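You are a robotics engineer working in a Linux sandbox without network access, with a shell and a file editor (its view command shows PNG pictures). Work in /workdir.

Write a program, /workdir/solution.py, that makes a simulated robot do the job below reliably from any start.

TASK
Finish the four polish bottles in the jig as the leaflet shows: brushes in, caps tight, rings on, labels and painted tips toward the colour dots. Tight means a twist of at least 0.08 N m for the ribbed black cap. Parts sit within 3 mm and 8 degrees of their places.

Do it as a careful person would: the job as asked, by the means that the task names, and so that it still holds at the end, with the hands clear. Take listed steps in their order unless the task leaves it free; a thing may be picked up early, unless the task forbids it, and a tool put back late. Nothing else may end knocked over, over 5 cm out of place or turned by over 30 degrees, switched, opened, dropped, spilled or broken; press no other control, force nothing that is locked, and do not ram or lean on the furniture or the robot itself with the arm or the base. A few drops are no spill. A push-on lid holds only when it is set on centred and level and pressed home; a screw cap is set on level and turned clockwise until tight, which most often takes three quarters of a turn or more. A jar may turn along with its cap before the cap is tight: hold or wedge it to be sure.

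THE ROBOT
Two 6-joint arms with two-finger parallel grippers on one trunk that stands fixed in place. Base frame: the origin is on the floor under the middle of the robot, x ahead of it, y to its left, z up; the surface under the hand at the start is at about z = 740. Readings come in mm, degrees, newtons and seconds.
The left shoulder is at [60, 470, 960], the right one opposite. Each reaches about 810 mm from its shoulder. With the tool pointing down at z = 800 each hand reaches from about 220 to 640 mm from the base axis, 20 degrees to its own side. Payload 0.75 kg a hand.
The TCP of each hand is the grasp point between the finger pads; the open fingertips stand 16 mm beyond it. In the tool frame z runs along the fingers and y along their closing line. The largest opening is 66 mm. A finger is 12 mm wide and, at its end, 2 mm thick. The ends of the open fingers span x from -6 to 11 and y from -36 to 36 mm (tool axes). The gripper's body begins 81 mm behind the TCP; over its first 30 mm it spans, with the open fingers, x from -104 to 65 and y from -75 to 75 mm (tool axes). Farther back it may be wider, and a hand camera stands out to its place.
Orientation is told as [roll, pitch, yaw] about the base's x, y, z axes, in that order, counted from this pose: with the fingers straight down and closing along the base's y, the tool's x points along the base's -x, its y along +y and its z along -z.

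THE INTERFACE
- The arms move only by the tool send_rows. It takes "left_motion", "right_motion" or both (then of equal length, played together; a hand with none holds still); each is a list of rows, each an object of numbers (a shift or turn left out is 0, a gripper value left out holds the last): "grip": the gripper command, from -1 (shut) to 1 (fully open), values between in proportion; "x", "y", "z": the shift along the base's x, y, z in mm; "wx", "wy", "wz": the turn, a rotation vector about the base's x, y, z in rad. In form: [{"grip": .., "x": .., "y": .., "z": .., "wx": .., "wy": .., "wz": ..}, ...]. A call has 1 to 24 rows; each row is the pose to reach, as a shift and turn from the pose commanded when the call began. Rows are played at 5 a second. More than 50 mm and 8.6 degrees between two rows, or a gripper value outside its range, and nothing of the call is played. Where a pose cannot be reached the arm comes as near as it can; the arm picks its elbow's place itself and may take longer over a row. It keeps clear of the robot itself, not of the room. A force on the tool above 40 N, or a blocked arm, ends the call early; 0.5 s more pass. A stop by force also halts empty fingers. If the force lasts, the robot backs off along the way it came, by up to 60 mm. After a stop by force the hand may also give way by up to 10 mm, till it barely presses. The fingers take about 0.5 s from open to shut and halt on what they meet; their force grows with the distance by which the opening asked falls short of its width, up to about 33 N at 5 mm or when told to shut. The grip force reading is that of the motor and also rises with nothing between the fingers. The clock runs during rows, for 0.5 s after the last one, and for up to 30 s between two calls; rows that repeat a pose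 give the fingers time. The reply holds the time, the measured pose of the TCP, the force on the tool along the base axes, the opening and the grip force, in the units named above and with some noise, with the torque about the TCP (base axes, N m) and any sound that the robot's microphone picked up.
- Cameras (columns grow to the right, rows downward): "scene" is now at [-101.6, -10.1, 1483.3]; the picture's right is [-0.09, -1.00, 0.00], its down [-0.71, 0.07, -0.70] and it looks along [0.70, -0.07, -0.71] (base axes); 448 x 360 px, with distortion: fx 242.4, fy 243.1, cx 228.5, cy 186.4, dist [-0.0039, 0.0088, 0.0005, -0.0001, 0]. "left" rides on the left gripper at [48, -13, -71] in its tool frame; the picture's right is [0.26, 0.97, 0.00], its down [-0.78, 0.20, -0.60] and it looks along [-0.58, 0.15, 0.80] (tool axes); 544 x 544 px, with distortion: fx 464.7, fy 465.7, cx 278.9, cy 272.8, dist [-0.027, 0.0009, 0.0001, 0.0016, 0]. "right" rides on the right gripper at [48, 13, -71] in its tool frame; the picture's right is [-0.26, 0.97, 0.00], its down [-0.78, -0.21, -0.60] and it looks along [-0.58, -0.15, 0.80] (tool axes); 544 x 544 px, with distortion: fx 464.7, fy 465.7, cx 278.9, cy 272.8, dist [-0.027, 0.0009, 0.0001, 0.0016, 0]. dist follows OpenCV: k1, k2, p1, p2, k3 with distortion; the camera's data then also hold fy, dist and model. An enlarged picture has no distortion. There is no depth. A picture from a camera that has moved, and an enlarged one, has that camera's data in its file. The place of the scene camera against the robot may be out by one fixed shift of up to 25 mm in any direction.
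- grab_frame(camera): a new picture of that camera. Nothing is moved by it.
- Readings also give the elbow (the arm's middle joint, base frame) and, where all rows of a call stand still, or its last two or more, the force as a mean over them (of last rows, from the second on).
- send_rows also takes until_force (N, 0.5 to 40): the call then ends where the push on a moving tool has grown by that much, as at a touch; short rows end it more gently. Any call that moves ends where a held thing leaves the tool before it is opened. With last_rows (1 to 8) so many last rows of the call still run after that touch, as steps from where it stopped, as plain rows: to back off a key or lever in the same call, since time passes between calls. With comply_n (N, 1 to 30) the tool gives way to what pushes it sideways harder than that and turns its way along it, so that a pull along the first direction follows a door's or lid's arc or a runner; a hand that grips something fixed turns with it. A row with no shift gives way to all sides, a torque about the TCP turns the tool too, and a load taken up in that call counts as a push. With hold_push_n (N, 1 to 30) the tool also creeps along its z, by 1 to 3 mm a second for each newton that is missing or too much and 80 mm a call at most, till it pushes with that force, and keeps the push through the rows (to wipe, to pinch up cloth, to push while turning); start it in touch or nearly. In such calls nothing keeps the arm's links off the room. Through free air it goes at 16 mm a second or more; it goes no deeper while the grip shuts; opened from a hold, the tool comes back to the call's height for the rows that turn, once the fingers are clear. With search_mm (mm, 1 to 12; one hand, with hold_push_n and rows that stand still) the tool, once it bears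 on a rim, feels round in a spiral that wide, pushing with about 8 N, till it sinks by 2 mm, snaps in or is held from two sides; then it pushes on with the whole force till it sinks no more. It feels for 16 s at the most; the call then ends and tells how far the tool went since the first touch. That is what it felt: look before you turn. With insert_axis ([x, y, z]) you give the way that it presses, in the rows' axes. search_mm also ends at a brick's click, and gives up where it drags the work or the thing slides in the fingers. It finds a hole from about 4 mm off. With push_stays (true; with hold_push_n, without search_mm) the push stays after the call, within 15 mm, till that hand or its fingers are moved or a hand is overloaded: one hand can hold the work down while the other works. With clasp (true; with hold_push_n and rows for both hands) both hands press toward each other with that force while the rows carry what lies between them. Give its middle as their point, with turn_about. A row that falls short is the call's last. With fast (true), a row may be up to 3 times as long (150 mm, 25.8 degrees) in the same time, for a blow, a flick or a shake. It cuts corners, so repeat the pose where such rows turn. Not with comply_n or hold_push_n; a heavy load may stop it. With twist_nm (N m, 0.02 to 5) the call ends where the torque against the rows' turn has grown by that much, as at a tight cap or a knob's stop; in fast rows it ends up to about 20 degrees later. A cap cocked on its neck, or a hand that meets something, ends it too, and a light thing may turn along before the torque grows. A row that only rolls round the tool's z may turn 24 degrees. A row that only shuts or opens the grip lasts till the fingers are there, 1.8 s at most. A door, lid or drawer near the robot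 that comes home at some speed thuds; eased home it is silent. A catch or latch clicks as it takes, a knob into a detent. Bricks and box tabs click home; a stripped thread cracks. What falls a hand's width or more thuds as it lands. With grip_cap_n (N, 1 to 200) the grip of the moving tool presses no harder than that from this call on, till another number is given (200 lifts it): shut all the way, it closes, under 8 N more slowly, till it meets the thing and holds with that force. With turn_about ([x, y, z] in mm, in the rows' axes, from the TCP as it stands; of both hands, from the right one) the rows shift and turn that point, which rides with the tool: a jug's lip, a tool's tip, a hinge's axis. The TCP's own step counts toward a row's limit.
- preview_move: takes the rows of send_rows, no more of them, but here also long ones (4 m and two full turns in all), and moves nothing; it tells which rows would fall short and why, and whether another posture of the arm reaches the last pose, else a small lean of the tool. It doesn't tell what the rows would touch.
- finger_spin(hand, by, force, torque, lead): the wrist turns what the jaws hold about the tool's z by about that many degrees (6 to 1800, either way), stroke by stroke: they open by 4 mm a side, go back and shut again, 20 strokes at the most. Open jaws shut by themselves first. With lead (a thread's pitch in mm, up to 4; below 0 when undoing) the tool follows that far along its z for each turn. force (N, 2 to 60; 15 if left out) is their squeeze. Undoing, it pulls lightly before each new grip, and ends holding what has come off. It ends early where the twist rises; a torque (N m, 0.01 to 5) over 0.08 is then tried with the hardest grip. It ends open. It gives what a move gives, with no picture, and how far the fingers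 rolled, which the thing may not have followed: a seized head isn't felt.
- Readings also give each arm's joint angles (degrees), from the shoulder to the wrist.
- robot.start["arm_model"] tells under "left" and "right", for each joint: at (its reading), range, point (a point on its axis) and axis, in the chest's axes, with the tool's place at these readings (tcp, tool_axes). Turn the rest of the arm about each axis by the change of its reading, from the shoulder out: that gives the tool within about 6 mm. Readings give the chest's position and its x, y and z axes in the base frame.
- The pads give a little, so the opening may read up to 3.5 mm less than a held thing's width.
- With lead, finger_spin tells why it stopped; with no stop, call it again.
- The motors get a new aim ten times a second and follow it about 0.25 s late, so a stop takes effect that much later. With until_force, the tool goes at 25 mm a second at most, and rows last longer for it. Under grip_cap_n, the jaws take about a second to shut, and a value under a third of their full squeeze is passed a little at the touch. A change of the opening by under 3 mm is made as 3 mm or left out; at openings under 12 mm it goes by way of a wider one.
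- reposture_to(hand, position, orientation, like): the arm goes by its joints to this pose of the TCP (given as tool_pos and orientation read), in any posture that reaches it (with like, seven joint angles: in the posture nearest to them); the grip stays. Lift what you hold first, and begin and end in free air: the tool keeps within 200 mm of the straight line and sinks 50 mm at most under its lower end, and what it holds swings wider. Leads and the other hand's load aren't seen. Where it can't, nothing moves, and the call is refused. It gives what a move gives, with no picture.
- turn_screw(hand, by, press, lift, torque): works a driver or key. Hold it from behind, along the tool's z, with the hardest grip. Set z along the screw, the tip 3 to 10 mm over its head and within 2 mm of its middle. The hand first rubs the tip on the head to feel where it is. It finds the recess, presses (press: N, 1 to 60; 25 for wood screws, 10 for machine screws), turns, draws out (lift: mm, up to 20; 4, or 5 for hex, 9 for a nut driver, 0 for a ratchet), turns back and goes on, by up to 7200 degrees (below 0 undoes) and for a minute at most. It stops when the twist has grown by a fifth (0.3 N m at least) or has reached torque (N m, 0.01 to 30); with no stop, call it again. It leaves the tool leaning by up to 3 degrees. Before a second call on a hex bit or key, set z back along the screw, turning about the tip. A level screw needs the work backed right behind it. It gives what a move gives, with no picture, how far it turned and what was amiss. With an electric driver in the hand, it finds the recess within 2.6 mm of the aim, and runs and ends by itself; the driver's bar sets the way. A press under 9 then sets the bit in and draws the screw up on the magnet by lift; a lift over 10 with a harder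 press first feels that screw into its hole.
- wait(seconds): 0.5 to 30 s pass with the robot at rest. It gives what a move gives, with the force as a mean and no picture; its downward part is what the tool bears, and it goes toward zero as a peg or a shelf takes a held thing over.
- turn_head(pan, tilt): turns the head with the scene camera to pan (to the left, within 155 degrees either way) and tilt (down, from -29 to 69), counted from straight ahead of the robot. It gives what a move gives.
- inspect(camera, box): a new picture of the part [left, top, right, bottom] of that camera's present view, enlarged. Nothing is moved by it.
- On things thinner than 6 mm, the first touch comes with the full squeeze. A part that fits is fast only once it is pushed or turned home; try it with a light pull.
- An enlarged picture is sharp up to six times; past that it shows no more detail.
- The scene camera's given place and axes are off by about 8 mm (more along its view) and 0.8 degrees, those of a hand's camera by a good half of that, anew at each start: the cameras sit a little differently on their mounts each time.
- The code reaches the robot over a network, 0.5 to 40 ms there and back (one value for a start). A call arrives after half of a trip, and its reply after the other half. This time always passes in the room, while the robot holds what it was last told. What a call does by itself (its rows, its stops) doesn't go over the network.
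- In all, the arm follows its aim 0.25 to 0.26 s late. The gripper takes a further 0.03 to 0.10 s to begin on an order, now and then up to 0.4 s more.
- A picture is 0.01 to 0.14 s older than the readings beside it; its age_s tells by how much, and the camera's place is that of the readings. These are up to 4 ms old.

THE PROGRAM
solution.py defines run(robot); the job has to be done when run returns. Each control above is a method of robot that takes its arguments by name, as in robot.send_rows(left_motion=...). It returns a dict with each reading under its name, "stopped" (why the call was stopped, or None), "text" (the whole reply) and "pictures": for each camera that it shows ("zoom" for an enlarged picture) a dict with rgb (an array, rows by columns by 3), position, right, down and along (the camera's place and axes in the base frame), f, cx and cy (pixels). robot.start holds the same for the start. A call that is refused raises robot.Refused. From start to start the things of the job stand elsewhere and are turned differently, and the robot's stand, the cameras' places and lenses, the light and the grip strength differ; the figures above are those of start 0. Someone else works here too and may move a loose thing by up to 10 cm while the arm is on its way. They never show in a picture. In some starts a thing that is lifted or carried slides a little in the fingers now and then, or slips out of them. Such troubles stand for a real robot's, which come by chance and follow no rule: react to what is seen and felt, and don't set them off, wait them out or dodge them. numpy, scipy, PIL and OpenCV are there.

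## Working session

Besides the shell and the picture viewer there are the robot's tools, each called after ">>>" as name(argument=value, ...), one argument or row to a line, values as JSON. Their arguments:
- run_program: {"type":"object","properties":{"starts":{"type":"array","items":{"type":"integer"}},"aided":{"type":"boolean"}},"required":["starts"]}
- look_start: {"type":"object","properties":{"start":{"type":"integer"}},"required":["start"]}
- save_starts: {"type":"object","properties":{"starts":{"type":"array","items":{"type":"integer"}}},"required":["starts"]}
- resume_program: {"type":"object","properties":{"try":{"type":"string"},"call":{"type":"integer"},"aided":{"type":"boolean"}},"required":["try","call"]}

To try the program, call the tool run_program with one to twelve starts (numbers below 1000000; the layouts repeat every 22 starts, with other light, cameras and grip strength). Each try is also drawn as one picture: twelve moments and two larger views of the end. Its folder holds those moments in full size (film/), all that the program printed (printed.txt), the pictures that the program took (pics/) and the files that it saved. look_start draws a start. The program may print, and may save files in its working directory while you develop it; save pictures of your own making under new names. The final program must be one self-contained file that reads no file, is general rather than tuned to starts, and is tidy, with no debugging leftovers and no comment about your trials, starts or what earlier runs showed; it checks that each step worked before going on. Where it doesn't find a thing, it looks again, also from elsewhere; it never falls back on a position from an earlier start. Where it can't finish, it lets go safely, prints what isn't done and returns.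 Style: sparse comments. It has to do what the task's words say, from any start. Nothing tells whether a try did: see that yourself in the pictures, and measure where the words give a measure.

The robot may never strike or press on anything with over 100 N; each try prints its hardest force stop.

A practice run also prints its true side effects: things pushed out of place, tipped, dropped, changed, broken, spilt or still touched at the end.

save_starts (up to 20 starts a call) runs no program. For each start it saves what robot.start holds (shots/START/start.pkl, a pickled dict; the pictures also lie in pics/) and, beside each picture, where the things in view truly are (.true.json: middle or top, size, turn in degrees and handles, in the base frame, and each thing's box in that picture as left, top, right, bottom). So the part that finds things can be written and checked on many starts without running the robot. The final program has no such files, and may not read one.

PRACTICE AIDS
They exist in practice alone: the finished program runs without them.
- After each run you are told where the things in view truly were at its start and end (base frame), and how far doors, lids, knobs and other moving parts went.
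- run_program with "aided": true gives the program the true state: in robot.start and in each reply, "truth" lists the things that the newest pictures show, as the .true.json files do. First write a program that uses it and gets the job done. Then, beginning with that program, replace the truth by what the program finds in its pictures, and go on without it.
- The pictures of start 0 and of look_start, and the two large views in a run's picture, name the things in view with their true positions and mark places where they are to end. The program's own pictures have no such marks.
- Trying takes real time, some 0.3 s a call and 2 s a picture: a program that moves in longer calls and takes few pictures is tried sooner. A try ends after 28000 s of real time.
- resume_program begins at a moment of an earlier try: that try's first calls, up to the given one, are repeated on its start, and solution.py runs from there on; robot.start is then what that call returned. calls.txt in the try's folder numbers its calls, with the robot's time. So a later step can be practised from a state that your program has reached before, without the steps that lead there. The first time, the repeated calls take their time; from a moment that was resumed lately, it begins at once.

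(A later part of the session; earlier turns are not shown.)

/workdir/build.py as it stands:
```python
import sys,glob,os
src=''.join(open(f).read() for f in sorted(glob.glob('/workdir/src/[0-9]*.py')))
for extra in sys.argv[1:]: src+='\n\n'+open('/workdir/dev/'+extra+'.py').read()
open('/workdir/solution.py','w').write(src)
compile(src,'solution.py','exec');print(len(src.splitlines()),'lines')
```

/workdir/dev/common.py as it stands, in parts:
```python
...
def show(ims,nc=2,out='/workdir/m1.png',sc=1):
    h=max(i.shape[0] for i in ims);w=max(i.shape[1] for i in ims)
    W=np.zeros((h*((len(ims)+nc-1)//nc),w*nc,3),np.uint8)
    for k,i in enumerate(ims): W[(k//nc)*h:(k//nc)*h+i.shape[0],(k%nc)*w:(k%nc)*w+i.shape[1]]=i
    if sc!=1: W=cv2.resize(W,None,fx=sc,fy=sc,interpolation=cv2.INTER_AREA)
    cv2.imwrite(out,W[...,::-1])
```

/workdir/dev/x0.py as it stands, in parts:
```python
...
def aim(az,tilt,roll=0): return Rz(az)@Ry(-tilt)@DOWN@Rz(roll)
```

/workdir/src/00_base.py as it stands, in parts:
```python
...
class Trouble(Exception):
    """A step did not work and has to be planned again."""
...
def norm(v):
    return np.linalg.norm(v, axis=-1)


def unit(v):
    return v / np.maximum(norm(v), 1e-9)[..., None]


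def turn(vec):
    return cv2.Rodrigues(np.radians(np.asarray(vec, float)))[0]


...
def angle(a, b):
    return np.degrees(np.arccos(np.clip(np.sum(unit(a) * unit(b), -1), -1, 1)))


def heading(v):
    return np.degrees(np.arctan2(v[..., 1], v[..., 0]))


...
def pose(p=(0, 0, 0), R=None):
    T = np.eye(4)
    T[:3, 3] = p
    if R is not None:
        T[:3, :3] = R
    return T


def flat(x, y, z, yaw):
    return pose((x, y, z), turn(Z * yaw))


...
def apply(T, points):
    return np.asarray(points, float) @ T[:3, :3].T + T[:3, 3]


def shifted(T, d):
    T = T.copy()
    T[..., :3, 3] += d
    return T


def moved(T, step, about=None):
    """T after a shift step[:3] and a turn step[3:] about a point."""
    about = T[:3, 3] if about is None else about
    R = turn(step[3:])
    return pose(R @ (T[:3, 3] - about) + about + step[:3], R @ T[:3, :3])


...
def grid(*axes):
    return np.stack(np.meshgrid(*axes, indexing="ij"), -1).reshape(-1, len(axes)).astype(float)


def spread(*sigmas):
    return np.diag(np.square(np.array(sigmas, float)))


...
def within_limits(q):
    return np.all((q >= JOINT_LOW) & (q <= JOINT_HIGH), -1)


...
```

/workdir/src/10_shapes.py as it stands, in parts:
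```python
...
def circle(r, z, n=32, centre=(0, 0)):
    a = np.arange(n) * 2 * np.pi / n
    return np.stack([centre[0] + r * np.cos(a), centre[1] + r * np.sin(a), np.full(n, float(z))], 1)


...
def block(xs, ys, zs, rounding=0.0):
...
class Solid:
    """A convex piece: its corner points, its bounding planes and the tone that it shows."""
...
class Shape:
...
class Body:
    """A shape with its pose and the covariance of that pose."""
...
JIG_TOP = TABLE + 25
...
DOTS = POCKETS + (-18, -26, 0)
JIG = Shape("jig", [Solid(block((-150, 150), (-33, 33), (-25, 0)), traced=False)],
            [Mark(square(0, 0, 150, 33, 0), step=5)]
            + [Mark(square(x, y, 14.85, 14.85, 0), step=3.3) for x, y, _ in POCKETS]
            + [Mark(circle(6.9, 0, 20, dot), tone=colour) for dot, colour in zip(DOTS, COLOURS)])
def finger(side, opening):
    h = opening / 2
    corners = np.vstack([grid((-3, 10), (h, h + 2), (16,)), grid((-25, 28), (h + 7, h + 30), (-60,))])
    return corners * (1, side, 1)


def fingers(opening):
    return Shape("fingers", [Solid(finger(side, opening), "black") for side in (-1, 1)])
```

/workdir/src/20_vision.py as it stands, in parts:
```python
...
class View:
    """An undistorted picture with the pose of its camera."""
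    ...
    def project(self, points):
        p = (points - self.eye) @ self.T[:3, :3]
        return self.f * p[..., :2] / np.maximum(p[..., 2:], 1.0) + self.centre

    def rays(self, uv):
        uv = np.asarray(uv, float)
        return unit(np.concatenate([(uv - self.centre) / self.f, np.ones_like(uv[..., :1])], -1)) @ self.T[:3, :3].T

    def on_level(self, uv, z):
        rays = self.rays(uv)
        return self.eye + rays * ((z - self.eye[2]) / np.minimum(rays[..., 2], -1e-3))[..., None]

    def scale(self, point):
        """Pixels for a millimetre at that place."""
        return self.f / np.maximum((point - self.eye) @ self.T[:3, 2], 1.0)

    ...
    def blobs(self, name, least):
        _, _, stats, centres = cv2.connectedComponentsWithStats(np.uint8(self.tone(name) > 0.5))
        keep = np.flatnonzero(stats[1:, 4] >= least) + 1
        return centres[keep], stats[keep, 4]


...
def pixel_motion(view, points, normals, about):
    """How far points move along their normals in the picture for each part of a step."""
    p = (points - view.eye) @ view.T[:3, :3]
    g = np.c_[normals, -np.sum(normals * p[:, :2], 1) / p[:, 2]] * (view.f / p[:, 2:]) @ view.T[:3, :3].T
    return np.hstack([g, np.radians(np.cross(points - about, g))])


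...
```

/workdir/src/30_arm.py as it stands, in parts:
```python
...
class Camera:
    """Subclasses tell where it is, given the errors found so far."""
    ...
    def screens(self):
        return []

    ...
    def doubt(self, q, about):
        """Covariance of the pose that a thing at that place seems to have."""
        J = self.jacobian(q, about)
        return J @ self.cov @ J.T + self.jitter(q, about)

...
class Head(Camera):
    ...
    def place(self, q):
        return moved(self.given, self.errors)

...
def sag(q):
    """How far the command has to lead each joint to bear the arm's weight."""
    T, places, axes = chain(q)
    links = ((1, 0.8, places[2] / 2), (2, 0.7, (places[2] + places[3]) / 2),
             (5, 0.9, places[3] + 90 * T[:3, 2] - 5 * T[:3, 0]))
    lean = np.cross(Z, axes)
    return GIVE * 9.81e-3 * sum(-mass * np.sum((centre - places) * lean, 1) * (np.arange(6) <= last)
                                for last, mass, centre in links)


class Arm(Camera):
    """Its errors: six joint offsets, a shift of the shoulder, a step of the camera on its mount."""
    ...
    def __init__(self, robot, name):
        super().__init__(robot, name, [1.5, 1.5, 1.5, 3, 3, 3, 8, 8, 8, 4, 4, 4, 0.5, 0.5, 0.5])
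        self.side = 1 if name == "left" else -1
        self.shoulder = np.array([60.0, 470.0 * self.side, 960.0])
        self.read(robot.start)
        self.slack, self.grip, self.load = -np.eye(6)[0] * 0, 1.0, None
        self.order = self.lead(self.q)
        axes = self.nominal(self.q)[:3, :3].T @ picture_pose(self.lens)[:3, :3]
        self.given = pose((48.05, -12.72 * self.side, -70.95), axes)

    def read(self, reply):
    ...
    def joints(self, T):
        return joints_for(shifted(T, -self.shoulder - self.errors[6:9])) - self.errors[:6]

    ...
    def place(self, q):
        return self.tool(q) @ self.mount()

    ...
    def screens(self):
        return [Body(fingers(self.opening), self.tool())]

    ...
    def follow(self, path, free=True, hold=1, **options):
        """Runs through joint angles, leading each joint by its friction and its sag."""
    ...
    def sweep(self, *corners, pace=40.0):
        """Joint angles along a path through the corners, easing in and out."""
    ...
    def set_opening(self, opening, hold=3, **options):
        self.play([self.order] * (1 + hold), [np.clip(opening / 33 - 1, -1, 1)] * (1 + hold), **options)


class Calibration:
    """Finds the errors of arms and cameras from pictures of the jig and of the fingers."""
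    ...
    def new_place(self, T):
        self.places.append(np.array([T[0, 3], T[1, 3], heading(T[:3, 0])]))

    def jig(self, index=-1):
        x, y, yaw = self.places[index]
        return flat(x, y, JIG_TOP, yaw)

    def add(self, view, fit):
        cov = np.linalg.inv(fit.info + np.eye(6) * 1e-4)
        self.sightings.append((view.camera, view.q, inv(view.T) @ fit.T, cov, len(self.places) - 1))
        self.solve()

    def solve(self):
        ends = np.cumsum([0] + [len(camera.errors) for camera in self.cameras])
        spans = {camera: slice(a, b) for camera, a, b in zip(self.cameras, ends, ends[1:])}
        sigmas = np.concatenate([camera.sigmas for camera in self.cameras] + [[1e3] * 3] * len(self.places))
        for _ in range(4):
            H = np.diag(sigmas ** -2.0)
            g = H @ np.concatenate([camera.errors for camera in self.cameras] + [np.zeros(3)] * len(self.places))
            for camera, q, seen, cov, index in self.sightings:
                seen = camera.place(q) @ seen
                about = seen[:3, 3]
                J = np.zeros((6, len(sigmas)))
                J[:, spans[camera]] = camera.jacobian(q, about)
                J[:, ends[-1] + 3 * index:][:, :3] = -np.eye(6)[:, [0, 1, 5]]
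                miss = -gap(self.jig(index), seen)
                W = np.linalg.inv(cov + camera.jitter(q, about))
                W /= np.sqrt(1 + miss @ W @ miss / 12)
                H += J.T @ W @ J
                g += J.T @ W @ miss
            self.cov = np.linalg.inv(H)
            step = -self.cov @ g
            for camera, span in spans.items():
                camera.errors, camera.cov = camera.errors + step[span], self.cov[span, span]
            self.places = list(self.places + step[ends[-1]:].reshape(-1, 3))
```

```bash
cd /workdir; df -h . | tail -1; sed -i 's/sum(-mass \* np.sum/sum(mass * np.sum/; s/-np.eye(6)\[0\] \* 0, 1.0, None/np.zeros(6), 1.0, None/' src/30_arm.py
cat >> src/10_shapes.py <<'E'


def skin(xs, ys, zs, step):
    points = grid(*[np.linspace(a, b, int((b - a) / step) + 2) for a, b in (xs, ys, zs)])
    return points[np.any((points == points.min(0)) | (points == points.max(0)), 1)]


HAND_BODY = np.vstack([skin((-30, 30), (-78, 78), (-105, -78), 24), skin((40, 68), (-27, 27), (-100, -70), 24),
                       skin((-115, -30), (-27, 27), (-145, -100), 30), circle(42, -150, 8), circle(42, -210, 8)])


def finger_points(opening):
    points = []
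    for side in (-1, 1):
        tip, root = finger(side, opening).reshape(2, 2, 2, 3)
        for z in (16, 11, 6, 0, -7, -15, -24, -35, -48, -60):
            back, front = tip + (root - tip) * (16 - z) / 76
            points += [back + (front - back) * k for k in np.linspace(0, 1, 4)]
    return np.vstack(points)
E
cat > src/40_space.py <<'E'


# ---------------------------------------------------------------- free space

FIXTURES = [Body(Shape("fixture", [Solid(block(*spans))]), np.eye(4)) for spans in (
    ((-200, 190), (-700, 700), (700, 838)),
    ((752, 900), (-700, 700), (700, 1150)),
    ((200, 760), (-700, -455), (700, 830)))]


def distances(points, bodies, far=30.0):
    """How far each point is from the table and the bodies, counted up to a limit."""
    cloud = points.reshape(-1, 3)
    d = np.minimum(cloud[:, 2] - TABLE, far)
    x, y, z = np.ascontiguousarray(cloud.T)
    for body in bodies:
        for solid in body.shape.solids:
            corners = apply(body.T, solid.points)
            low, high = corners.min(0) - far, corners.max(0) + far
            near = np.flatnonzero((z < high[2]) & (x > low[0]) & (x < high[0]) & (y > low[1]) & (y < high[1]))
            if len(near):
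                d[near] = np.minimum(d[near], solid.distance(apply(inv(body.T), cloud[near])))
    return d.reshape(points.shape[:-1])


def carried(poses, points):
    return points @ np.swapaxes(poses[..., :3, :3], -1, -2) + poses[..., None, :3, 3]


def room(poses, points, bodies, far=30.0):
    """For each tool pose, the least distance of the points that ride on it."""
    return np.concatenate([distances(carried(poses[i:i + 200], points), bodies, far).min(-1)
                           for i in range(0, len(poses), 200)] + [[]])


def poses_from(places, axes):
    T = np.zeros(np.broadcast_shapes(places.shape[:-1], axes.shape[:-2]) + (4, 4))
    T[..., :3, :3], T[..., :3, 3], T[..., 3, 3] = axes, places, 1
    return T


def raised(arm, q, height):
    """Joint angles with the tool that much higher, drawn in as far as the reach asks."""
    T = arm.tool(q)
    inward = -unit((T[:3, 3] - HAND * T[:3, 2] - arm.shoulder) * (1, 1, 0))
    for pull in (0, 4, 10, 20, 40):
        up = arm.joints(shifted(T, Z * height + inward * pull))
        if within_limits(up):
            return up
    return q - np.degrees(height / 550) * np.eye(6)[1]


def route(arm, goal, points, bodies, margin=22.0):
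    """Corners of a low but clear path to the joint angles."""
    ends = room(np.array([arm.tool(), arm.tool(goal)]), points, bodies)
    heights = sorted(itertools.product((0, 25, 55, 90, 140), repeat=2), key=lambda h: max(h) + sum(h))
    best = (-np.inf, None)
    for first, second in heights:
        corners = np.array([arm.q, raised(arm, arm.q, first), raised(arm, goal, second), goal])
        legs = [np.linspace(a, b, int(np.abs(b - a).max() / 2) + 2) for a, b in zip(corners, corners[1:])]
        poses = np.array([arm.tool(q) for q in np.vstack(legs)])
        run = np.r_[0, np.cumsum(norm(np.diff(poses[:, :3, 3], axis=0)))]
        wanted = np.minimum(np.minimum(ends[0] - 2 + 0.2 * run, ends[1] - 2 + 0.2 * (run[-1] - run)), margin)
        upright = np.r_[np.ones(len(legs[0])), np.zeros(len(legs[1])), np.ones(len(legs[2]))] > 0
        wanted[upright] = min(ends.min() - 2, 6)
        spare = np.min(room(poses, points, bodies) - wanted)
        if spare >= 0:
            return corners[1:]
        best = max(best, (spare, corners[1:]), key=lambda option: option[0])
    if best[0] < -12:
        raise Trouble("no clear path")
    return best[1]


POSTURES = np.array([aim(azimuth, tilt, roll) for tilt in (0, 12, 24, 36, 48, 58)
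                     for azimuth in range(0, 360, 20 if tilt else 360) for roll in range(-180, 180, 20)])


def viewpoints(arm, at, distance):
    """Joint angles, tool poses and camera places from which a point shows between the fingers."""
    mount = arm.mount()
    sight = mount[:3, :3] @ unit(np.array([0, -0.12, 1]))
    eyes = at - distance * POSTURES @ sight
    poses = poses_from(eyes - POSTURES @ mount[:3, 3], POSTURES)
    q = arm.joints(poses)
    keep = within_limits(q) & (np.abs(q[:, 3]) < 70) & (eyes[:, 2] > at[2] + 0.35 * distance)
    return q[keep], poses[keep], eyes[keep]
E
cat > src/25_find.py <<'E'


def spot_jig(view, guess=None, cov=None):
    """The pose of the jig that puts its dots on blobs of their colours, or None."""
    spots = []
    for colour in COLOURS:
        uv, area = view.blobs(colour, 15)
        places = view.on_level(uv, JIG_TOP)
        slant = np.abs(view.rays(uv)[:, 2]) / (view.rays(uv) @ view.T[:3, 2])
        size = area / view.scale(places) ** 2 / slant
        spots.append([None] + [spot for spot in zip(uv, places, size) if 60 < spot[2] < 300][:6])
    best = (0, None)
    for choice in itertools.product(*spots):
        have = [i for i in range(4) if choice[i] is not None]
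        if len(have) >= 3:
            places = np.array([choice[i][1] for i in have])
            line, origin = np.polyfit(DOTS[have, 0], places, 1)
            miss = norm(places - origin - DOTS[have, :1] * line).max()
            worth = len(have) - miss / 4 - 6 * abs(norm(line) - 1)
            if worth > best[0]:
                T = flat(*origin, heading(line)) @ pose((0, -DOTS[0, 1], 0))
                best = (worth, T, have, np.array([choice[i][0] for i in have]))
    if best[0] < 1:
        return None
    _, T, have, uv = best
    if guess is None or norm(T[:3, 3] - guess[:3, 3]) > 80:
        return T
    T, prior = guess, np.linalg.inv(cov)
    for _ in range(5):
        points = apply(T, DOTS[have])
        J = np.vstack([pixel_motion(view, points, np.tile(n, (len(have), 1)), T[:3, 3]) for n in np.eye(2)])
        miss = (uv - view.project(points)).T.ravel()
        T = moved(T, np.linalg.solve(J.T @ J + prior, J.T @ miss - prior @ gap(T, guess, T[:3, 3])))
    return T
E
cat > src/50_job.py <<'E'


# -------------------------------------------------------- looking and moving

class Bench:
    """The robot, what it knows of the things on the table, and how it gets about."""

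    def __init__(self, robot):
        self.robot = robot
        self.head = Head(robot)
        self.arms = self.left, self.right = Arm(robot, "left"), Arm(robot, "right")
        self.calibration = Calibration([self.head, *self.arms])
        self.jig = None
        self.unknown = [Body(Shape("unknown", [Solid(block((200, 760), (-500, 500), (700, 812)))]), np.eye(4))]
        self.things = []
        self.random = np.random.default_rng(0)

    def obstacles(self, *but):
        return FIXTURES + self.unknown + [body for body in self.things if body not in but]

    def hand_points(self, arm):
        return np.vstack([finger_points(arm.opening), HAND_BODY])

    def go(self, arm, q, hold=1):
        other = self.right if arm is self.left else self.left
        if other.tool()[1, 3] * other.side < 330:
            self.park(other)
        arm.follow(arm.sweep(*route(arm, q, self.hand_points(arm), self.obstacles())), hold=hold)

    def park(self, arm):
        q = arm.joints(pose((330, 440 * arm.side, 930), aim(-20 * arm.side)))
        arm.follow(arm.sweep(*route(arm, q, self.hand_points(arm), self.obstacles())), hold=0)

    def find_jig(self):
        for at in ((520, 40, JIG_TOP), (380, 0, JIG_TOP), (520, 200, JIG_TOP), (520, -150, JIG_TOP)):
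            T = spot_jig(self.head.look(np.array(at), 200))
            if T is not None:
                self.calibration.new_place(T)
                self.jig = Body(JIG, T)
                if self.sight_jig(self.head.look(self.jig.at, 140)):
                    return
        raise Trouble("the jig is not in sight")

    def sight_jig(self, view):
        """Adds a picture of the jig to the calibration."""
        cov = view.camera.doubt(view.q, self.jig.at) + spread(3, 3, 0.1, 0.1, 0.1, 2)
        others = [body for body in self.things if body is not self.jig]
        fit = Fit(view, JIG, self.jig.T, cov, others, 3, spot_jig(view, self.jig.T, cov))
        if fit.score < 0.6 or fit.count < 70:
            return False
        self.calibration.add(view, fit)
        self.jig.T = self.calibration.jig()
        return True

    def calibrate(self, arm, count):
        """Looks at the jig, each time from where the arm's pose is least certain."""
        for _ in range(2 * count):
            options = []
            for along, distance in ((-50, 170), (50, 170), (0, 240)):
                at = apply(self.jig.T, (along, 0, 0))
                q, poses, eyes = viewpoints(arm, at, distance)
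                axis = np.abs(self.jig.T[:3, 0] @ poses[:, :3, 1].T)
                keep = np.flatnonzero((axis < 0.75) & (eyes[:, 2] > at[2] + 0.55 * distance))
                keep = self.random.permutation(keep)[:60]
                keep = keep[room(poses[keep], self.hand_points(arm), self.obstacles()) > 25]
                options += [(np.trace(arm.doubt(q[i], at)[:3, :3]) * (170 / distance) ** 2
                             / (400 + norm(q[i] - arm.q)), q[i]) for i in keep]
            if not options:
                break
            self.go(arm, max(options, key=lambda option: option[0])[1], hold=2)
            count -= self.sight_jig(arm.look())
            if count == 0:
                return
        raise Trouble(f"the {arm.name} hand gets no good view of the jig")
E
cat > dev/log.py <<'E'
import pickle, time, traceback
np.set_printoptions(precision=2, suppress=True, linewidth=200)
LOG = dict(views=[], truth={}, n=0, moves=[], t=0)
_out = open('log.txt', 'w')
def say(*a):
    print(f"[{LOG['n']} {LOG['t']:.0f}s]", *a, file=_out); _out.flush()
class Proxy:
    def __init__(s, robot):
        s.robot = robot; s.start = robot.start; s.Refused = robot.Refused; s.note(robot.start)
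    def note(s, r):
        LOG['t'] = r.get('t', LOG['t'])
        for t in r.get('truth', []):
            key = t['name']
            L = LOG['truth'].setdefault(key, [])
            if 'cap' in key and 'jig' not in key or key == 'bottle brush':
                L[:] = [u for u in L if norm(np.array(u['centre']) - t['centre']) > 6] + [t]
            else: L[:] = [t]
        if 'truth' in r: LOG['last'] = r['truth']
    def __getattr__(s, name):
        def call(**k):
            r = getattr(s.robot, name)(**k); LOG['n'] += 1; s.note(r)
            if r.get('stopped'): say('stopped:', r['stopped'])
            return r
        return call
_look = Camera.look
def look(self, *a, **k):
    v = _look(self, *a, **k); v.n = LOG['n']
    LOG['views'].append(dict(n=v.n, cam=self.name, q=self.q, f=v.f, c=v.centre, T=v.T, opening=getattr(self, 'opening', None),
                             tool=self.tool() if self.name != 'scene' else None, tag=LOG.get('tag'), args=a))
    return v
Camera.look = look
_Fit = Fit.__init__
def _fit(self, view, shape, guess, *a, **k):
    _Fit(self, view, shape, guess, *a, **k)
    if shape.name == 'jig': say('fit jig', view.camera.name, f'{self.score:.2f}', self.count, gap(self.T, guess))
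Fit.__init__ = _fit
E
cat > dev/collect.py <<'E'
def run(robot):
    t0=time.time()
    B = Bench(Proxy(robot))
    try:
        for arm in B.arms[::-1]: B.park(arm)
        LOG['tag']='jig'; B.find_jig()
        LOG['tag']='scene'
        for y in (310,-250): B.head.look(np.array([570.,y,760]),150)
        for arm in B.arms:
            B.go(arm,arm.joints(pose((300,300*arm.side,900),aim(-150*arm.side*0+ -60*arm.side,0,0))))
            LOG['tag']='fingers'
            for w in (66,44,22,0):
                arm.set_opening(w,4); arm.look()
            arm.set_opening(66)
            LOG['tag']='jig'; B.calibrate(arm,8)
        for arm in B.arms:
            say(arm.name,arm.errors,np.sqrt(np.diag(arm.cov)))
            def watch(at,dist,toward,span):
                q,poses,eyes=viewpoints(arm,at,dist)
                for i in np.argsort(angle(at-eyes,toward)+.03*norm(q-arm.q)):
                    if room(poses[i:i+1],B.hand_points(arm),B.obstacles())[0]>10:
                        B.go(arm,q[i],2); e=gap(arm.tool(),poses[i]); say('arrive',e, arm.q-q[i]); return arm.look(*((at,span) if span else ()))
            LOG['tag']='survey'
            for x in (480,640):
                at=np.array([x,310. if arm.side>0 else -260,755]); watch(at,270,unit(at-arm.shoulder)*[1,1,0]*.3-Z,None)
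            parts=[t for k,L in LOG['truth'].items() for t in L if ('square' in k or 'ring' in k or 'ribbed' in k or k=='bottle brush') and t['centre'][1]*arm.side>0]
            for k,t in enumerate(parts):
                at=np.array(t['centre'])+B.random.normal(0,4,3)
                LOG['tag']=('part',t); rad=unit((at-arm.shoulder)*[1,1,0])
                watch(at,170,turn(Z*B.random.uniform(-70,70))@rad*B.random.uniform(.2,1.1)-Z,45)
    except Exception: traceback.print_exc()
    for v in LOG['views']:
        cam={'scene':B.head,'left':B.left,'right':B.right}[v['cam']]
        v['T']=cam.place(v['q']); v['tool']=cam.tool(v['q']) if v['cam']!='scene' else None
    LOG['jig']=B.jig.T; LOG['errors']=[c.errors for c in (B.head,B.left,B.right)]
    pickle.dump(LOG,open('log.pkl','wb'))
    print('jig',B.calibration.places,'calls',LOG['n'],'sim',LOG['t'],'real',time.time()-t0,'cpu',time.process_time())
E
python3 build.py log collect
```

```text
/dev/vda        252G  2.4G   79G   3% /
974 lines
```

>>> run_program(
  starts=[3,15],
  aided=true,
)

```text
start 3: the program ran to its end; ended at 144 s after 95 calls; force stops 0; side effects: none; picture: runs/009_start3/film.png
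truly, at the start (base frame, mm): capping jig middle [566.0, 30.0, 752.0], turned -90.0 degrees; square pink bottle middle [526.0, 223.0, 769.0], turned -46.0 degrees; bottle brush middle [477.0, -209.0, 778.0], turned -90.0 degrees; pink swatch ring middle [551.0, 301.0, 753.0], turned -105.0 degrees; square teal bottle middle [476.0, 293.0, 772.0], turned 149.0 degrees; bottle brush middle [543.0, -209.0, 778.0], turned -90.0 degrees; teal swatch ring middle [674.0, 348.0, 753.0], turned -90.0 degrees; square purple bottle middle [630.0, 297.0, 772.0], turned -136.0 degrees; bottle brush middle [609.0, -209.0, 778.0], turned -90.0 degrees; purple swatch ring middle [477.0, 364.0, 753.0], turned -95.0 degrees; square orange bottle middle [648.0, 203.0, 754.0], turned -142.0 degrees; bottle brush middle [675.0, -209.0, 778.0], turned -90.0 degrees; orange swatch ring middle [575.0, 400.0, 747.0], turned -176.0 degrees; ribbed black cap middle [544.0, -291.0, 758.0], turned -129.0 degrees; ribbed black cap middle [398.0, -200.0, 750.0], turned -2.0 degrees; ribbed black cap middle [483.0, -264.0, 758.0], turned 65.0 degrees
truly, at the end (base frame, mm): capping jig middle [566.0, 30.0, 752.0], turned -90.0 degrees; square pink bottle middle [526.0, 223.0, 769.0], turned -46.0 degrees; bottle brush middle [477.0, -209.0, 778.0], turned -90.0 degrees; pink swatch ring middle [551.0, 301.0, 753.0], turned -105.0 degrees; square teal bottle middle [476.0, 293.0, 772.0], turned 149.0 degrees; bottle brush middle [543.0, -209.0, 778.0], turned -90.0 degrees; teal swatch ring middle [674.0, 348.0, 753.0], turned -90.0 degrees; square purple bottle middle [630.0, 297.0, 772.0], turned -136.0 degrees; bottle brush middle [609.0, -209.0, 778.0], turned -90.0 degrees; purple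 swatch ring middle [477.0, 364.0, 753.0], turned -95.0 degrees; square orange bottle middle [648.0, 203.0, 754.0], turned -142.0 degrees; orange swatch ring middle [575.0, 400.0, 747.0], turned -176.0 degrees; ribbed black cap middle [544.0, -291.0, 758.0], turned -129.0 degrees; ribbed black cap middle [398.0, -200.0, 750.0], turned -2.0 degrees; ribbed black cap middle [483.0, -264.0, 758.0], turned 65.0 degrees; brush board middle [576.0, -245.0, 765.0], turned -90.0 degrees
jig [array([559.53,  28.77, -90.01])] calls 95 sim 144.1 real 92.51510810852051 cpu 4.275807377

start 15: the program ran to its end; ended at 141 s after 96 calls; force stops 0; side effects: none; picture: runs/009_start15/film.png
truly, at the start (base frame, mm): capping jig middle [532.0, 67.0, 752.0], turned 42.0 degrees; square pink bottle middle [649.0, 202.0, 754.0], turned -71.0 degrees; pink swatch ring middle [542.0, 348.0, 753.0], turned -90.0 degrees; square teal bottle middle [493.0, 257.0, 772.0], turned -142.0 degrees; teal swatch ring middle [667.0, 397.0, 748.0], turned 177.0 degrees; square purple bottle middle [703.0, 288.0, 772.0], turned -120.0 degrees; bottle brush middle [609.0, -209.0, 778.0], turned -90.0 degrees; purple swatch ring middle [477.0, 343.0, 753.0], turned 26.0 degrees; square orange bottle middle [563.0, 263.0, 772.0], turned 79.0 degrees; bottle brush middle [675.0, -209.0, 778.0], turned -90.0 degrees; orange swatch ring middle [625.0, 326.0, 753.0], turned -17.0 degrees; ribbed black cap middle [434.0, -180.0, 756.0], turned 141.0 degrees; ribbed black cap middle [550.0, -302.0, 758.0], turned 94.0 degrees; ribbed black cap middle [501.0, -279.0, 758.0], turned 46.0 degrees; ribbed black cap middle [515.0, -234.0, 758.0], turned 85.0 degrees; brush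 board middle [576.0, -245.0, 765.0], turned -90.0 degrees
truly, at the end (base frame, mm): capping jig middle [532.0, 67.0, 752.0], turned 42.0 degrees; square pink bottle middle [649.0, 202.0, 754.0], turned -71.0 degrees; bottle brush middle [477.0, -209.0, 778.0], turned -90.0 degrees; pink swatch ring middle [542.0, 348.0, 753.0], turned -90.0 degrees; square teal bottle middle [493.0, 257.0, 772.0], turned -142.0 degrees; bottle brush middle [543.0, -209.0, 778.0], turned -90.0 degrees; teal swatch ring middle [667.0, 397.0, 748.0], turned 177.0 degrees; square purple bottle middle [703.0, 288.0, 772.0], turned -120.0 degrees; bottle brush middle [609.0, -209.0, 778.0], turned -90.0 degrees; purple swatch ring middle [477.0, 343.0, 753.0], turned 26.0 degrees; square orange bottle middle [563.0, 263.0, 772.0], turned 79.0 degrees; orange swatch ring middle [625.0, 326.0, 753.0], turned -17.0 degrees; ribbed black cap middle [434.0, -180.0, 756.0], turned 141.0 degrees; ribbed black cap middle [550.0, -302.0, 758.0], turned 94.0 degrees; ribbed black cap middle [501.0, -279.0, 758.0], turned 46.0 degrees; ribbed black cap middle [515.0, -234.0, 758.0], turned 85.0 degrees
jig [array([534.99,  65.87,  41.23])] calls 96 sim 140.8 real 89.3240225315094 cpu 5.176682214
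```

```bash
cd /workdir; cat runs/009_start3/log.txt; grep -v arrive runs/009_start15/log.txt; ls runs/009_start3/pics/*.png | xargs -n1 basename | tr '\n' ' '
```

```text
[4 5s] fit jig scene 0.90 370 [-17.17  -0.88  18.    -0.11  -0.28  -0.19]
[18 20s] fit jig left 0.96 346 [ -2.99 -13.57   3.66  -0.15  -3.95  -2.3 ]
[20 24s] fit jig left 0.94 323 [ 2.44 -1.7   2.76  0.24 -0.35  0.38]
[22 26s] fit jig left 0.94 312 [-0.28  0.23 -0.14  0.14  0.   -0.05]
[24 28s] fit jig left 0.96 345 [-0.58 -0.3  -0.05 -0.12  0.14 -0.08]
[26 30s] fit jig left 0.96 330 [-0.71 -0.9   0.46 -0.26  0.01 -0.16]
[28 32s] fit jig left 0.96 350 [ 0.07  0.3  -0.4   0.02  0.09  0.02]
[30 33s] fit jig left 0.96 349 [ 0.31 -0.   -0.26  0.03  0.08  0.05]
[32 35s] fit jig left 0.96 350 [-0.33  0.17 -0.33  0.01  0.16 -0.04]
[45 54s] fit jig right 0.97 341 [11.67 10.9  10.05  4.03  0.4  -2.24]
[47 60s] fit jig right 0.90 301 [-5.01 -4.56 -9.96 -1.19  1.17 -0.56]
[49 63s] fit jig right 0.96 314 [ 1.96 -0.86  1.28 -0.34 -0.72 -0.28]
[51 65s] fit jig right 0.96 314 [ 0.27 -0.28  0.43 -0.02 -0.19 -0.04]
[53 66s] fit jig right 0.96 309 [ 0.07 -0.07 -0.12  0.01 -0.07 -0.03]
[55 68s] fit jig right 0.96 310 [ 0.01  0.09  0.09 -0.02 -0.08 -0.06]
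[57 70s] fit jig right 0.95 305 [-0.02  0.28 -0.18  0.02  0.08  0.02]
[59 71s] fit jig right 0.96 305 [ 0.11  0.09 -0.16 -0.04  0.07 -0.03]
[59 71s] left [ 0.86 -0.23  0.17 -2.32  3.01 -1.05  4.62  0.96 -0.1  -2.21  2.47 -2.01  0.27  0.13 -0.05] [0.51 0.5  0.48 0.18 0.2  0.56 6.6  5.54 2.94 0.76 0.63 1.57 0.16 0.15 0.49]
[61 79s] arrive [ 0.22  1.14 -1.9  -0.37  0.21 -0.05] [ 0.36  0.38  0.04 -0.46  0.19  0.67]
[63 81s] arrive [-0.42 -0.17  0.84  0.1  -0.12 -0.09] [-0.05 -0.16  0.09  0.1  -0.03  0.03]
[66 90s] arrive [ 0.15  0.28  0.    0.14 -0.17  0.05] [-0.04 -0.06  0.1   0.22 -0.14 -0.18]
[68 93s] arrive [-0.14  0.1   1.02 -0.27 -0.07 -0.2 ] [ 0.04 -0.39  0.44 -0.1  -0.38  0.1 ]
[70 96s] arrive [ 0.5  -1.05 -1.34  0.06  0.02  0.58] [-0.07  0.55 -0.66 -0.4   0.48 -0.1 ]
[73 104s] arrive [-0.36  2.28 -0.13  0.04  0.16 -0.32] [ 0.24 -0.08  0.15 -0.09  0.16  0.57]
[75 108s] arrive [-0.21 -2.2   0.65  0.16 -0.06 -0.34] [-0.38  0.01 -0.16  0.21  0.15 -0.16]
[76 108s] right [ 0.12  0.17 -0.26 -1.13  2.12 -2.91 -2.34  0.14  0.55 -0.41  3.18  1.91  0.56  0.56 -0.12] [0.49 0.51 0.52 0.11 0.14 0.52 6.61 5.53 3.16 0.37 0.52 1.24 0.1  0.09 0.49]
[77 112s] arrive [ 1.1  -1.09 -1.75  0.23 -0.   -0.12] [-0.29  0.31  0.06  0.45 -0.12 -0.58]
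[79 115s] arrive [-2.4   0.23  1.89  0.06 -0.08  0.26] [ 0.02 -0.56  0.66  0.11 -0.01 -0.33]
[82 122s] arrive [ 1.06 -0.76 -1.48  0.2  -0.37  0.18] [-0.17  0.06  0.27  0.22 -0.67 -0.61]
[84 125s] arrive [-0.21  0.54  1.93 -0.03 -0.09 -0.3 ] [ 0.06 -0.22  0.03 -0.01  0.06  0.39]
[86 128s] arrive [-0.39  0.23 -2.63  0.32  0.52  0.35] [-0.15  0.48 -0.35  0.54  0.36 -0.59]
[88 132s] arrive [ 0.86  0.85  3.51  0.33 -0.29  0.17] [-0.02 -0.35  0.02  0.11 -0.2  -0.11]
[90 135s] arrive [ 0.28 -1.83 -0.89  0.05 -0.23 -0.16] [-0.17 -0.49  1.09 -0.01 -0.81  0.2 ]
[92 140s] arrive [-0.37 -0.15 -1.91 -0.59 -0.24  0.22] [ 0.27  0.35  0.02 -0.78  0.15  0.55]
[94 144s] arrive [-0.09  0.38  0.07  0.14 -0.08 -0.21] [ 0.01 -0.07  0.11  0.11 -0.17  0.16]
[4 6s] fit jig scene 0.93 370 [-14.43  -1.54  15.29   0.33  -0.12   0.15]
[18 20s] fit jig left 0.96 354 [-5.49 -6.7  -4.28 -0.66  3.04  2.01]
[21 26s] fit jig left 0.97 343 [ 6.18  5.36 -3.17  0.22 -0.55  0.52]
[23 28s] fit jig left 0.95 303 [-0.24  1.53 -1.    0.12  0.11 -0.06]
[25 30s] fit jig left 0.94 302 [-0.11  1.03 -0.34  0.19  0.04 -0.  ]
[27 32s] fit jig left 0.94 336 [-0.23 -0.06  0.11  0.    0.11 -0.08]
[29 34s] fit jig left 0.94 302 [-0.1   0.39 -0.17  0.09  0.02  0.06]
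[31 37s] fit jig left 0.95 292 [ 0.42 -0.22  0.3  -0.08 -0.11 -0.08]
[33 38s] fit jig left 0.96 292 [ 0.23  0.1   0.04 -0.02 -0.06 -0.02]
[46 56s] fit jig right 0.83 302 [-11.99   1.7    1.96   1.36   0.98  -1.41]
[49 63s] fit jig right 0.89 353 [12.24 -5.13  0.52  0.07 -0.94 -0.53]
[51 66s] fit jig right 0.92 316 [-0.07  0.32  0.38  0.23  0.06  0.12]
[53 68s] fit jig right 0.92 337 [ 0.04  0.31 -0.07  0.11  0.02  0.05]
[55 70s] fit jig right 0.93 347 [ 0.21 -0.14 -0.02 -0.   -0.09 -0.  ]
[57 71s] fit jig right 0.93 347 [-0.12 -0.02  0.27  0.04 -0.09  0.01]
[59 72s] fit jig right 0.93 347 [ 0.13 -0.14 -0.11 -0.02 -0.08 -0.02]
[61 74s] fit jig right 0.93 348 [ 0.18  0.1   0.18 -0.01 -0.05 -0.03]
[61 74s] left [-0.94  0.21 -0.55  1.94 -1.72  0.81 -3.15  1.22 -0.59  5.51 -1.02 -1.31 -0.23  0.45  0.02] [0.5  0.37 0.36 0.13 0.17 0.53 6.58 5.53 2.33 0.46 0.59 1.11 0.12 0.13 0.49]
[76 108s] right [ 0.31  0.15 -0.   -1.45  0.34 -0.33  3.11 -0.26  0.1   1.31 -5.03  0.55  0.1  -0.09  0.06] [0.5  0.63 0.67 0.2  0.2  0.58 6.57 5.57 3.79 0.52 0.53 1.84 0.14 0.1  0.49]
000_left.png 000_right.png 000_scene.png 004_zoom.png 005_zoom.png 006_zoom.png 007_zoom.png 010_zoom.png 013_zoom.png 015_zoom.png 017_zoom.png 021_zoom.png 024_zoom.png 026_zoom.png 028_zoom.png 031_zoom.png 033_zoom.png 035_zoom.png 038_zoom.png 043_zoom.png 045_zoom.png 048_zoom.png 050_zoom.png 054_zoom.png 057_zoom.png 059_zoom.png 062_zoom.png 064_zoom.png 066_zoom.png 069_zoom.png 071_zoom.png 075_zoom.png 078_zoom.png 082_zoom.png 085_zoom.png 087_zoom.png 091_zoom.png 094_zoom.png 096_zoom.png 099_zoom.png 103_zoom.png 105_zoom.png 107_zoom.png 110_zoom.png 112_zoom.png 115_zoom.png 117_zoom.png 
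```

```bash
cd /workdir; head -12 runs/009_start3/calls.txt; cat >> dev/common.py <<'E'
def load(run):
    d=glob.glob(f'/workdir/runs/{run}')[0];L=pickle.load(open(d+'/log.pkl','rb'))
    for v,f in zip(L['views'],sorted(glob.glob(d+'/pics/*_zoom.png'),key=lambda f:int(os.path.basename(f).split('_')[0]))): v['file']=f
    return L
def view_of(v):
    w=View(cv2.imread(v['file'])[...,::-1].copy(),v['f'],v['c'],v['T'],[Body(fingers(v['opening']),v['tool'])] if v['cam']!='scene' else []);w.meta=v;return w
E
python3 - <<'E'
exec(open('/workdir/dev/common.py').read())
L=load('009_start3');ims=[]
for v in L['views']:
    if v['tag']=='fingers' and (v['cam']=='left' or len(ims)<6):
        w=view_of(v);im=np.uint8(255*(w.image/255)**.5);print(v['opening'],v['f'],v['c'])
        for s in w.screens[0].shape.solids:
            uv=w.project(apply(v['tool'],s.points));cv2.polylines(im,[np.int32(cv2.convexHull(np.float32(uv)))],True,(255,0,0),1)
        ims.append(im)
show(ims,3)
E
```

```text
1 3.4 s send_rows
2 5.3 s send_rows
3 5.3 s inspect
4 5.4 s inspect
5 5.4 s inspect
6 5.4 s inspect
7 8.0 s send_rows
8 9.5 s send_rows
9 9.5 s inspect
10 11.2 s send_rows
11 11.2 s inspect
12 13.0 s send_rows
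65.9 455.8 [280.1 272.8]
43.9 455.8 [280.1 272.8]
22.0 455.8 [280.1 272.8]
0.0 455.8 [280.1 272.8]
65.9 455.8 [280.1 272.8]
43.9 455.8 [280.1 272.8]
```

View /workdir/m1.png

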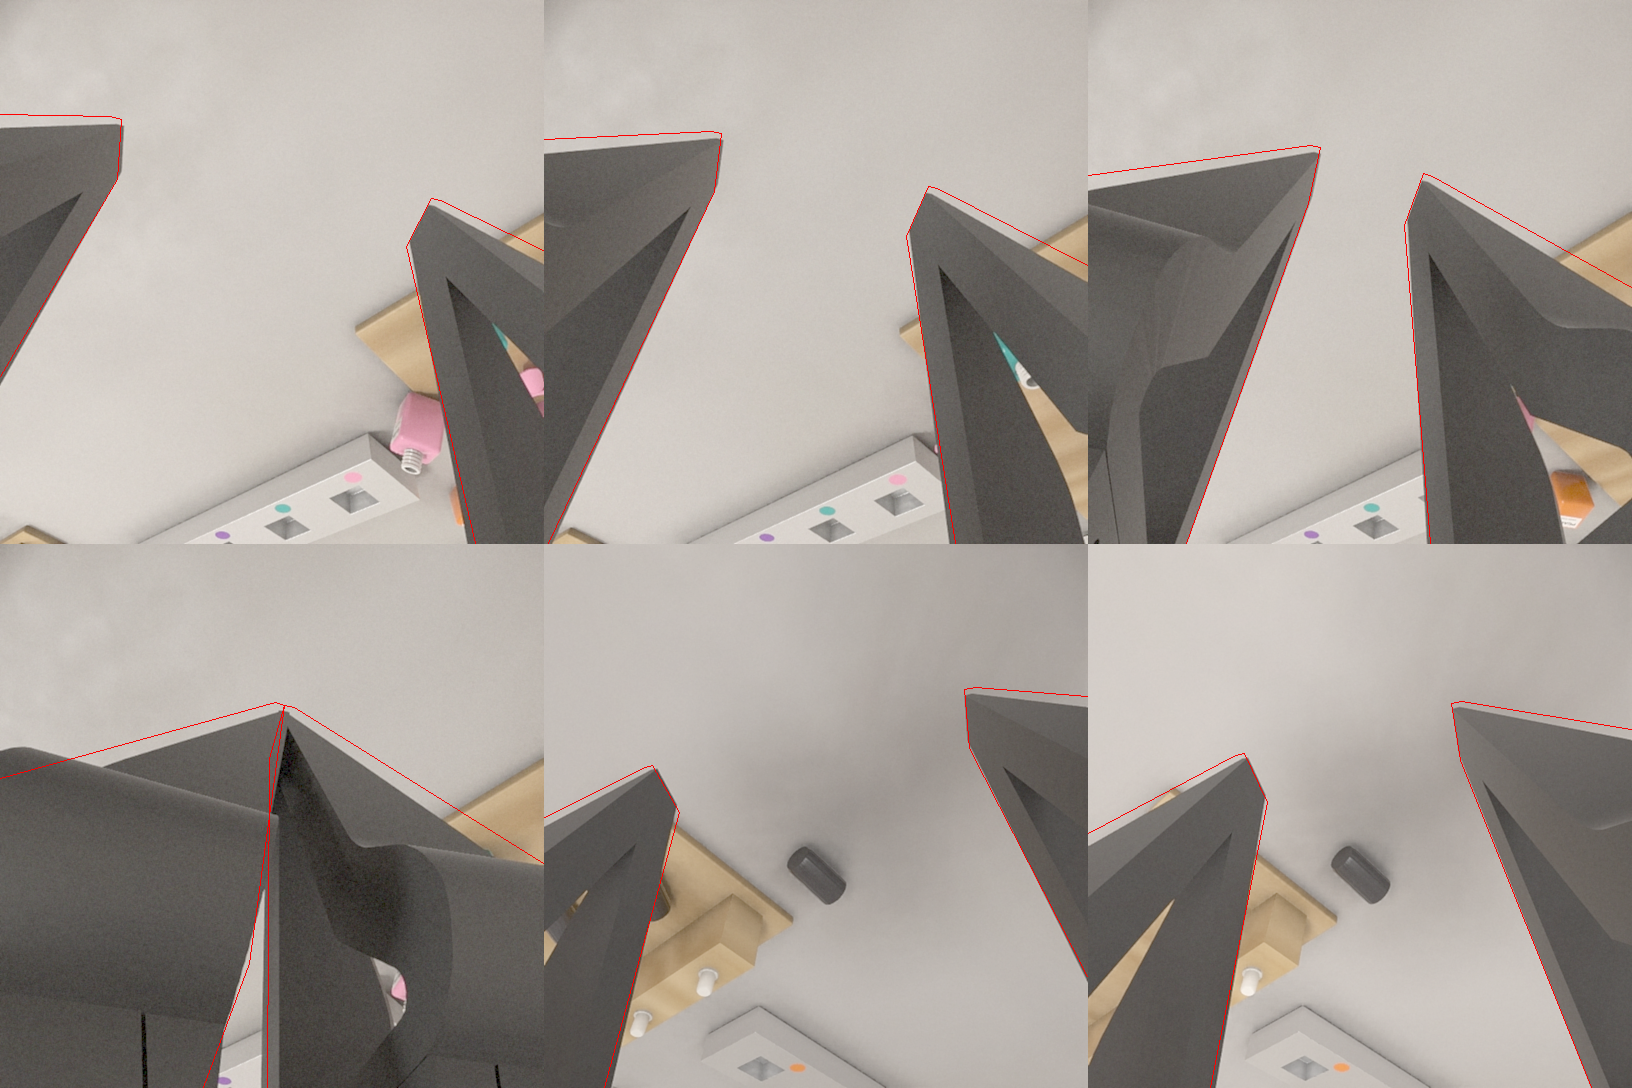

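```bash
cd /workdir; python3 - <<'E'
import re
s=open('src/30_arm.py').read()
s=s.replace("""            self.cov = np.linalg.inv(H)
            step = -self.cov @ g
            for camera, span in spans.items():
                camera.errors, camera.cov = camera.errors + step[span], self.cov[span, span]
""","""            step = -np.linalg.solve(H, g)
            for camera, span in spans.items():
                camera.errors, camera.cov = camera.errors + step[span], np.linalg.inv(H[span, span])
""")
open('src/30_arm.py','w').write(s)
s=open('src/50_job.py').read()
s=s.replace("""                options += [(np.trace(arm.doubt(q[i], at)[:3, :3]) * (170 / distance) ** 2
                             / (400 + norm(q[i] - arm.q)), q[i]) for i in keep]
""","""                options += [(np.linalg.slogdet(arm.doubt(q[i], at))[1] - norm(q[i] - arm.q) / 150, q[i]) for i in keep]
""")
s=s.replace("spread(3, 3, 0.1, 0.1, 0.1, 2)","spread(6, 6, 2, 0.1, 0.1, 2)")
open('src/50_job.py','w').write(s)
s=open('dev/collect.py').read()
s=s.replace("for w in (66,44,22,0):","for w in (66,44,27,18,8):").replace("B.calibrate(arm,8)","B.calibrate(arm,10)")
open('dev/collect.py','w').write(s)
E
python3 build.py log collect
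```

```text
972 lines
```

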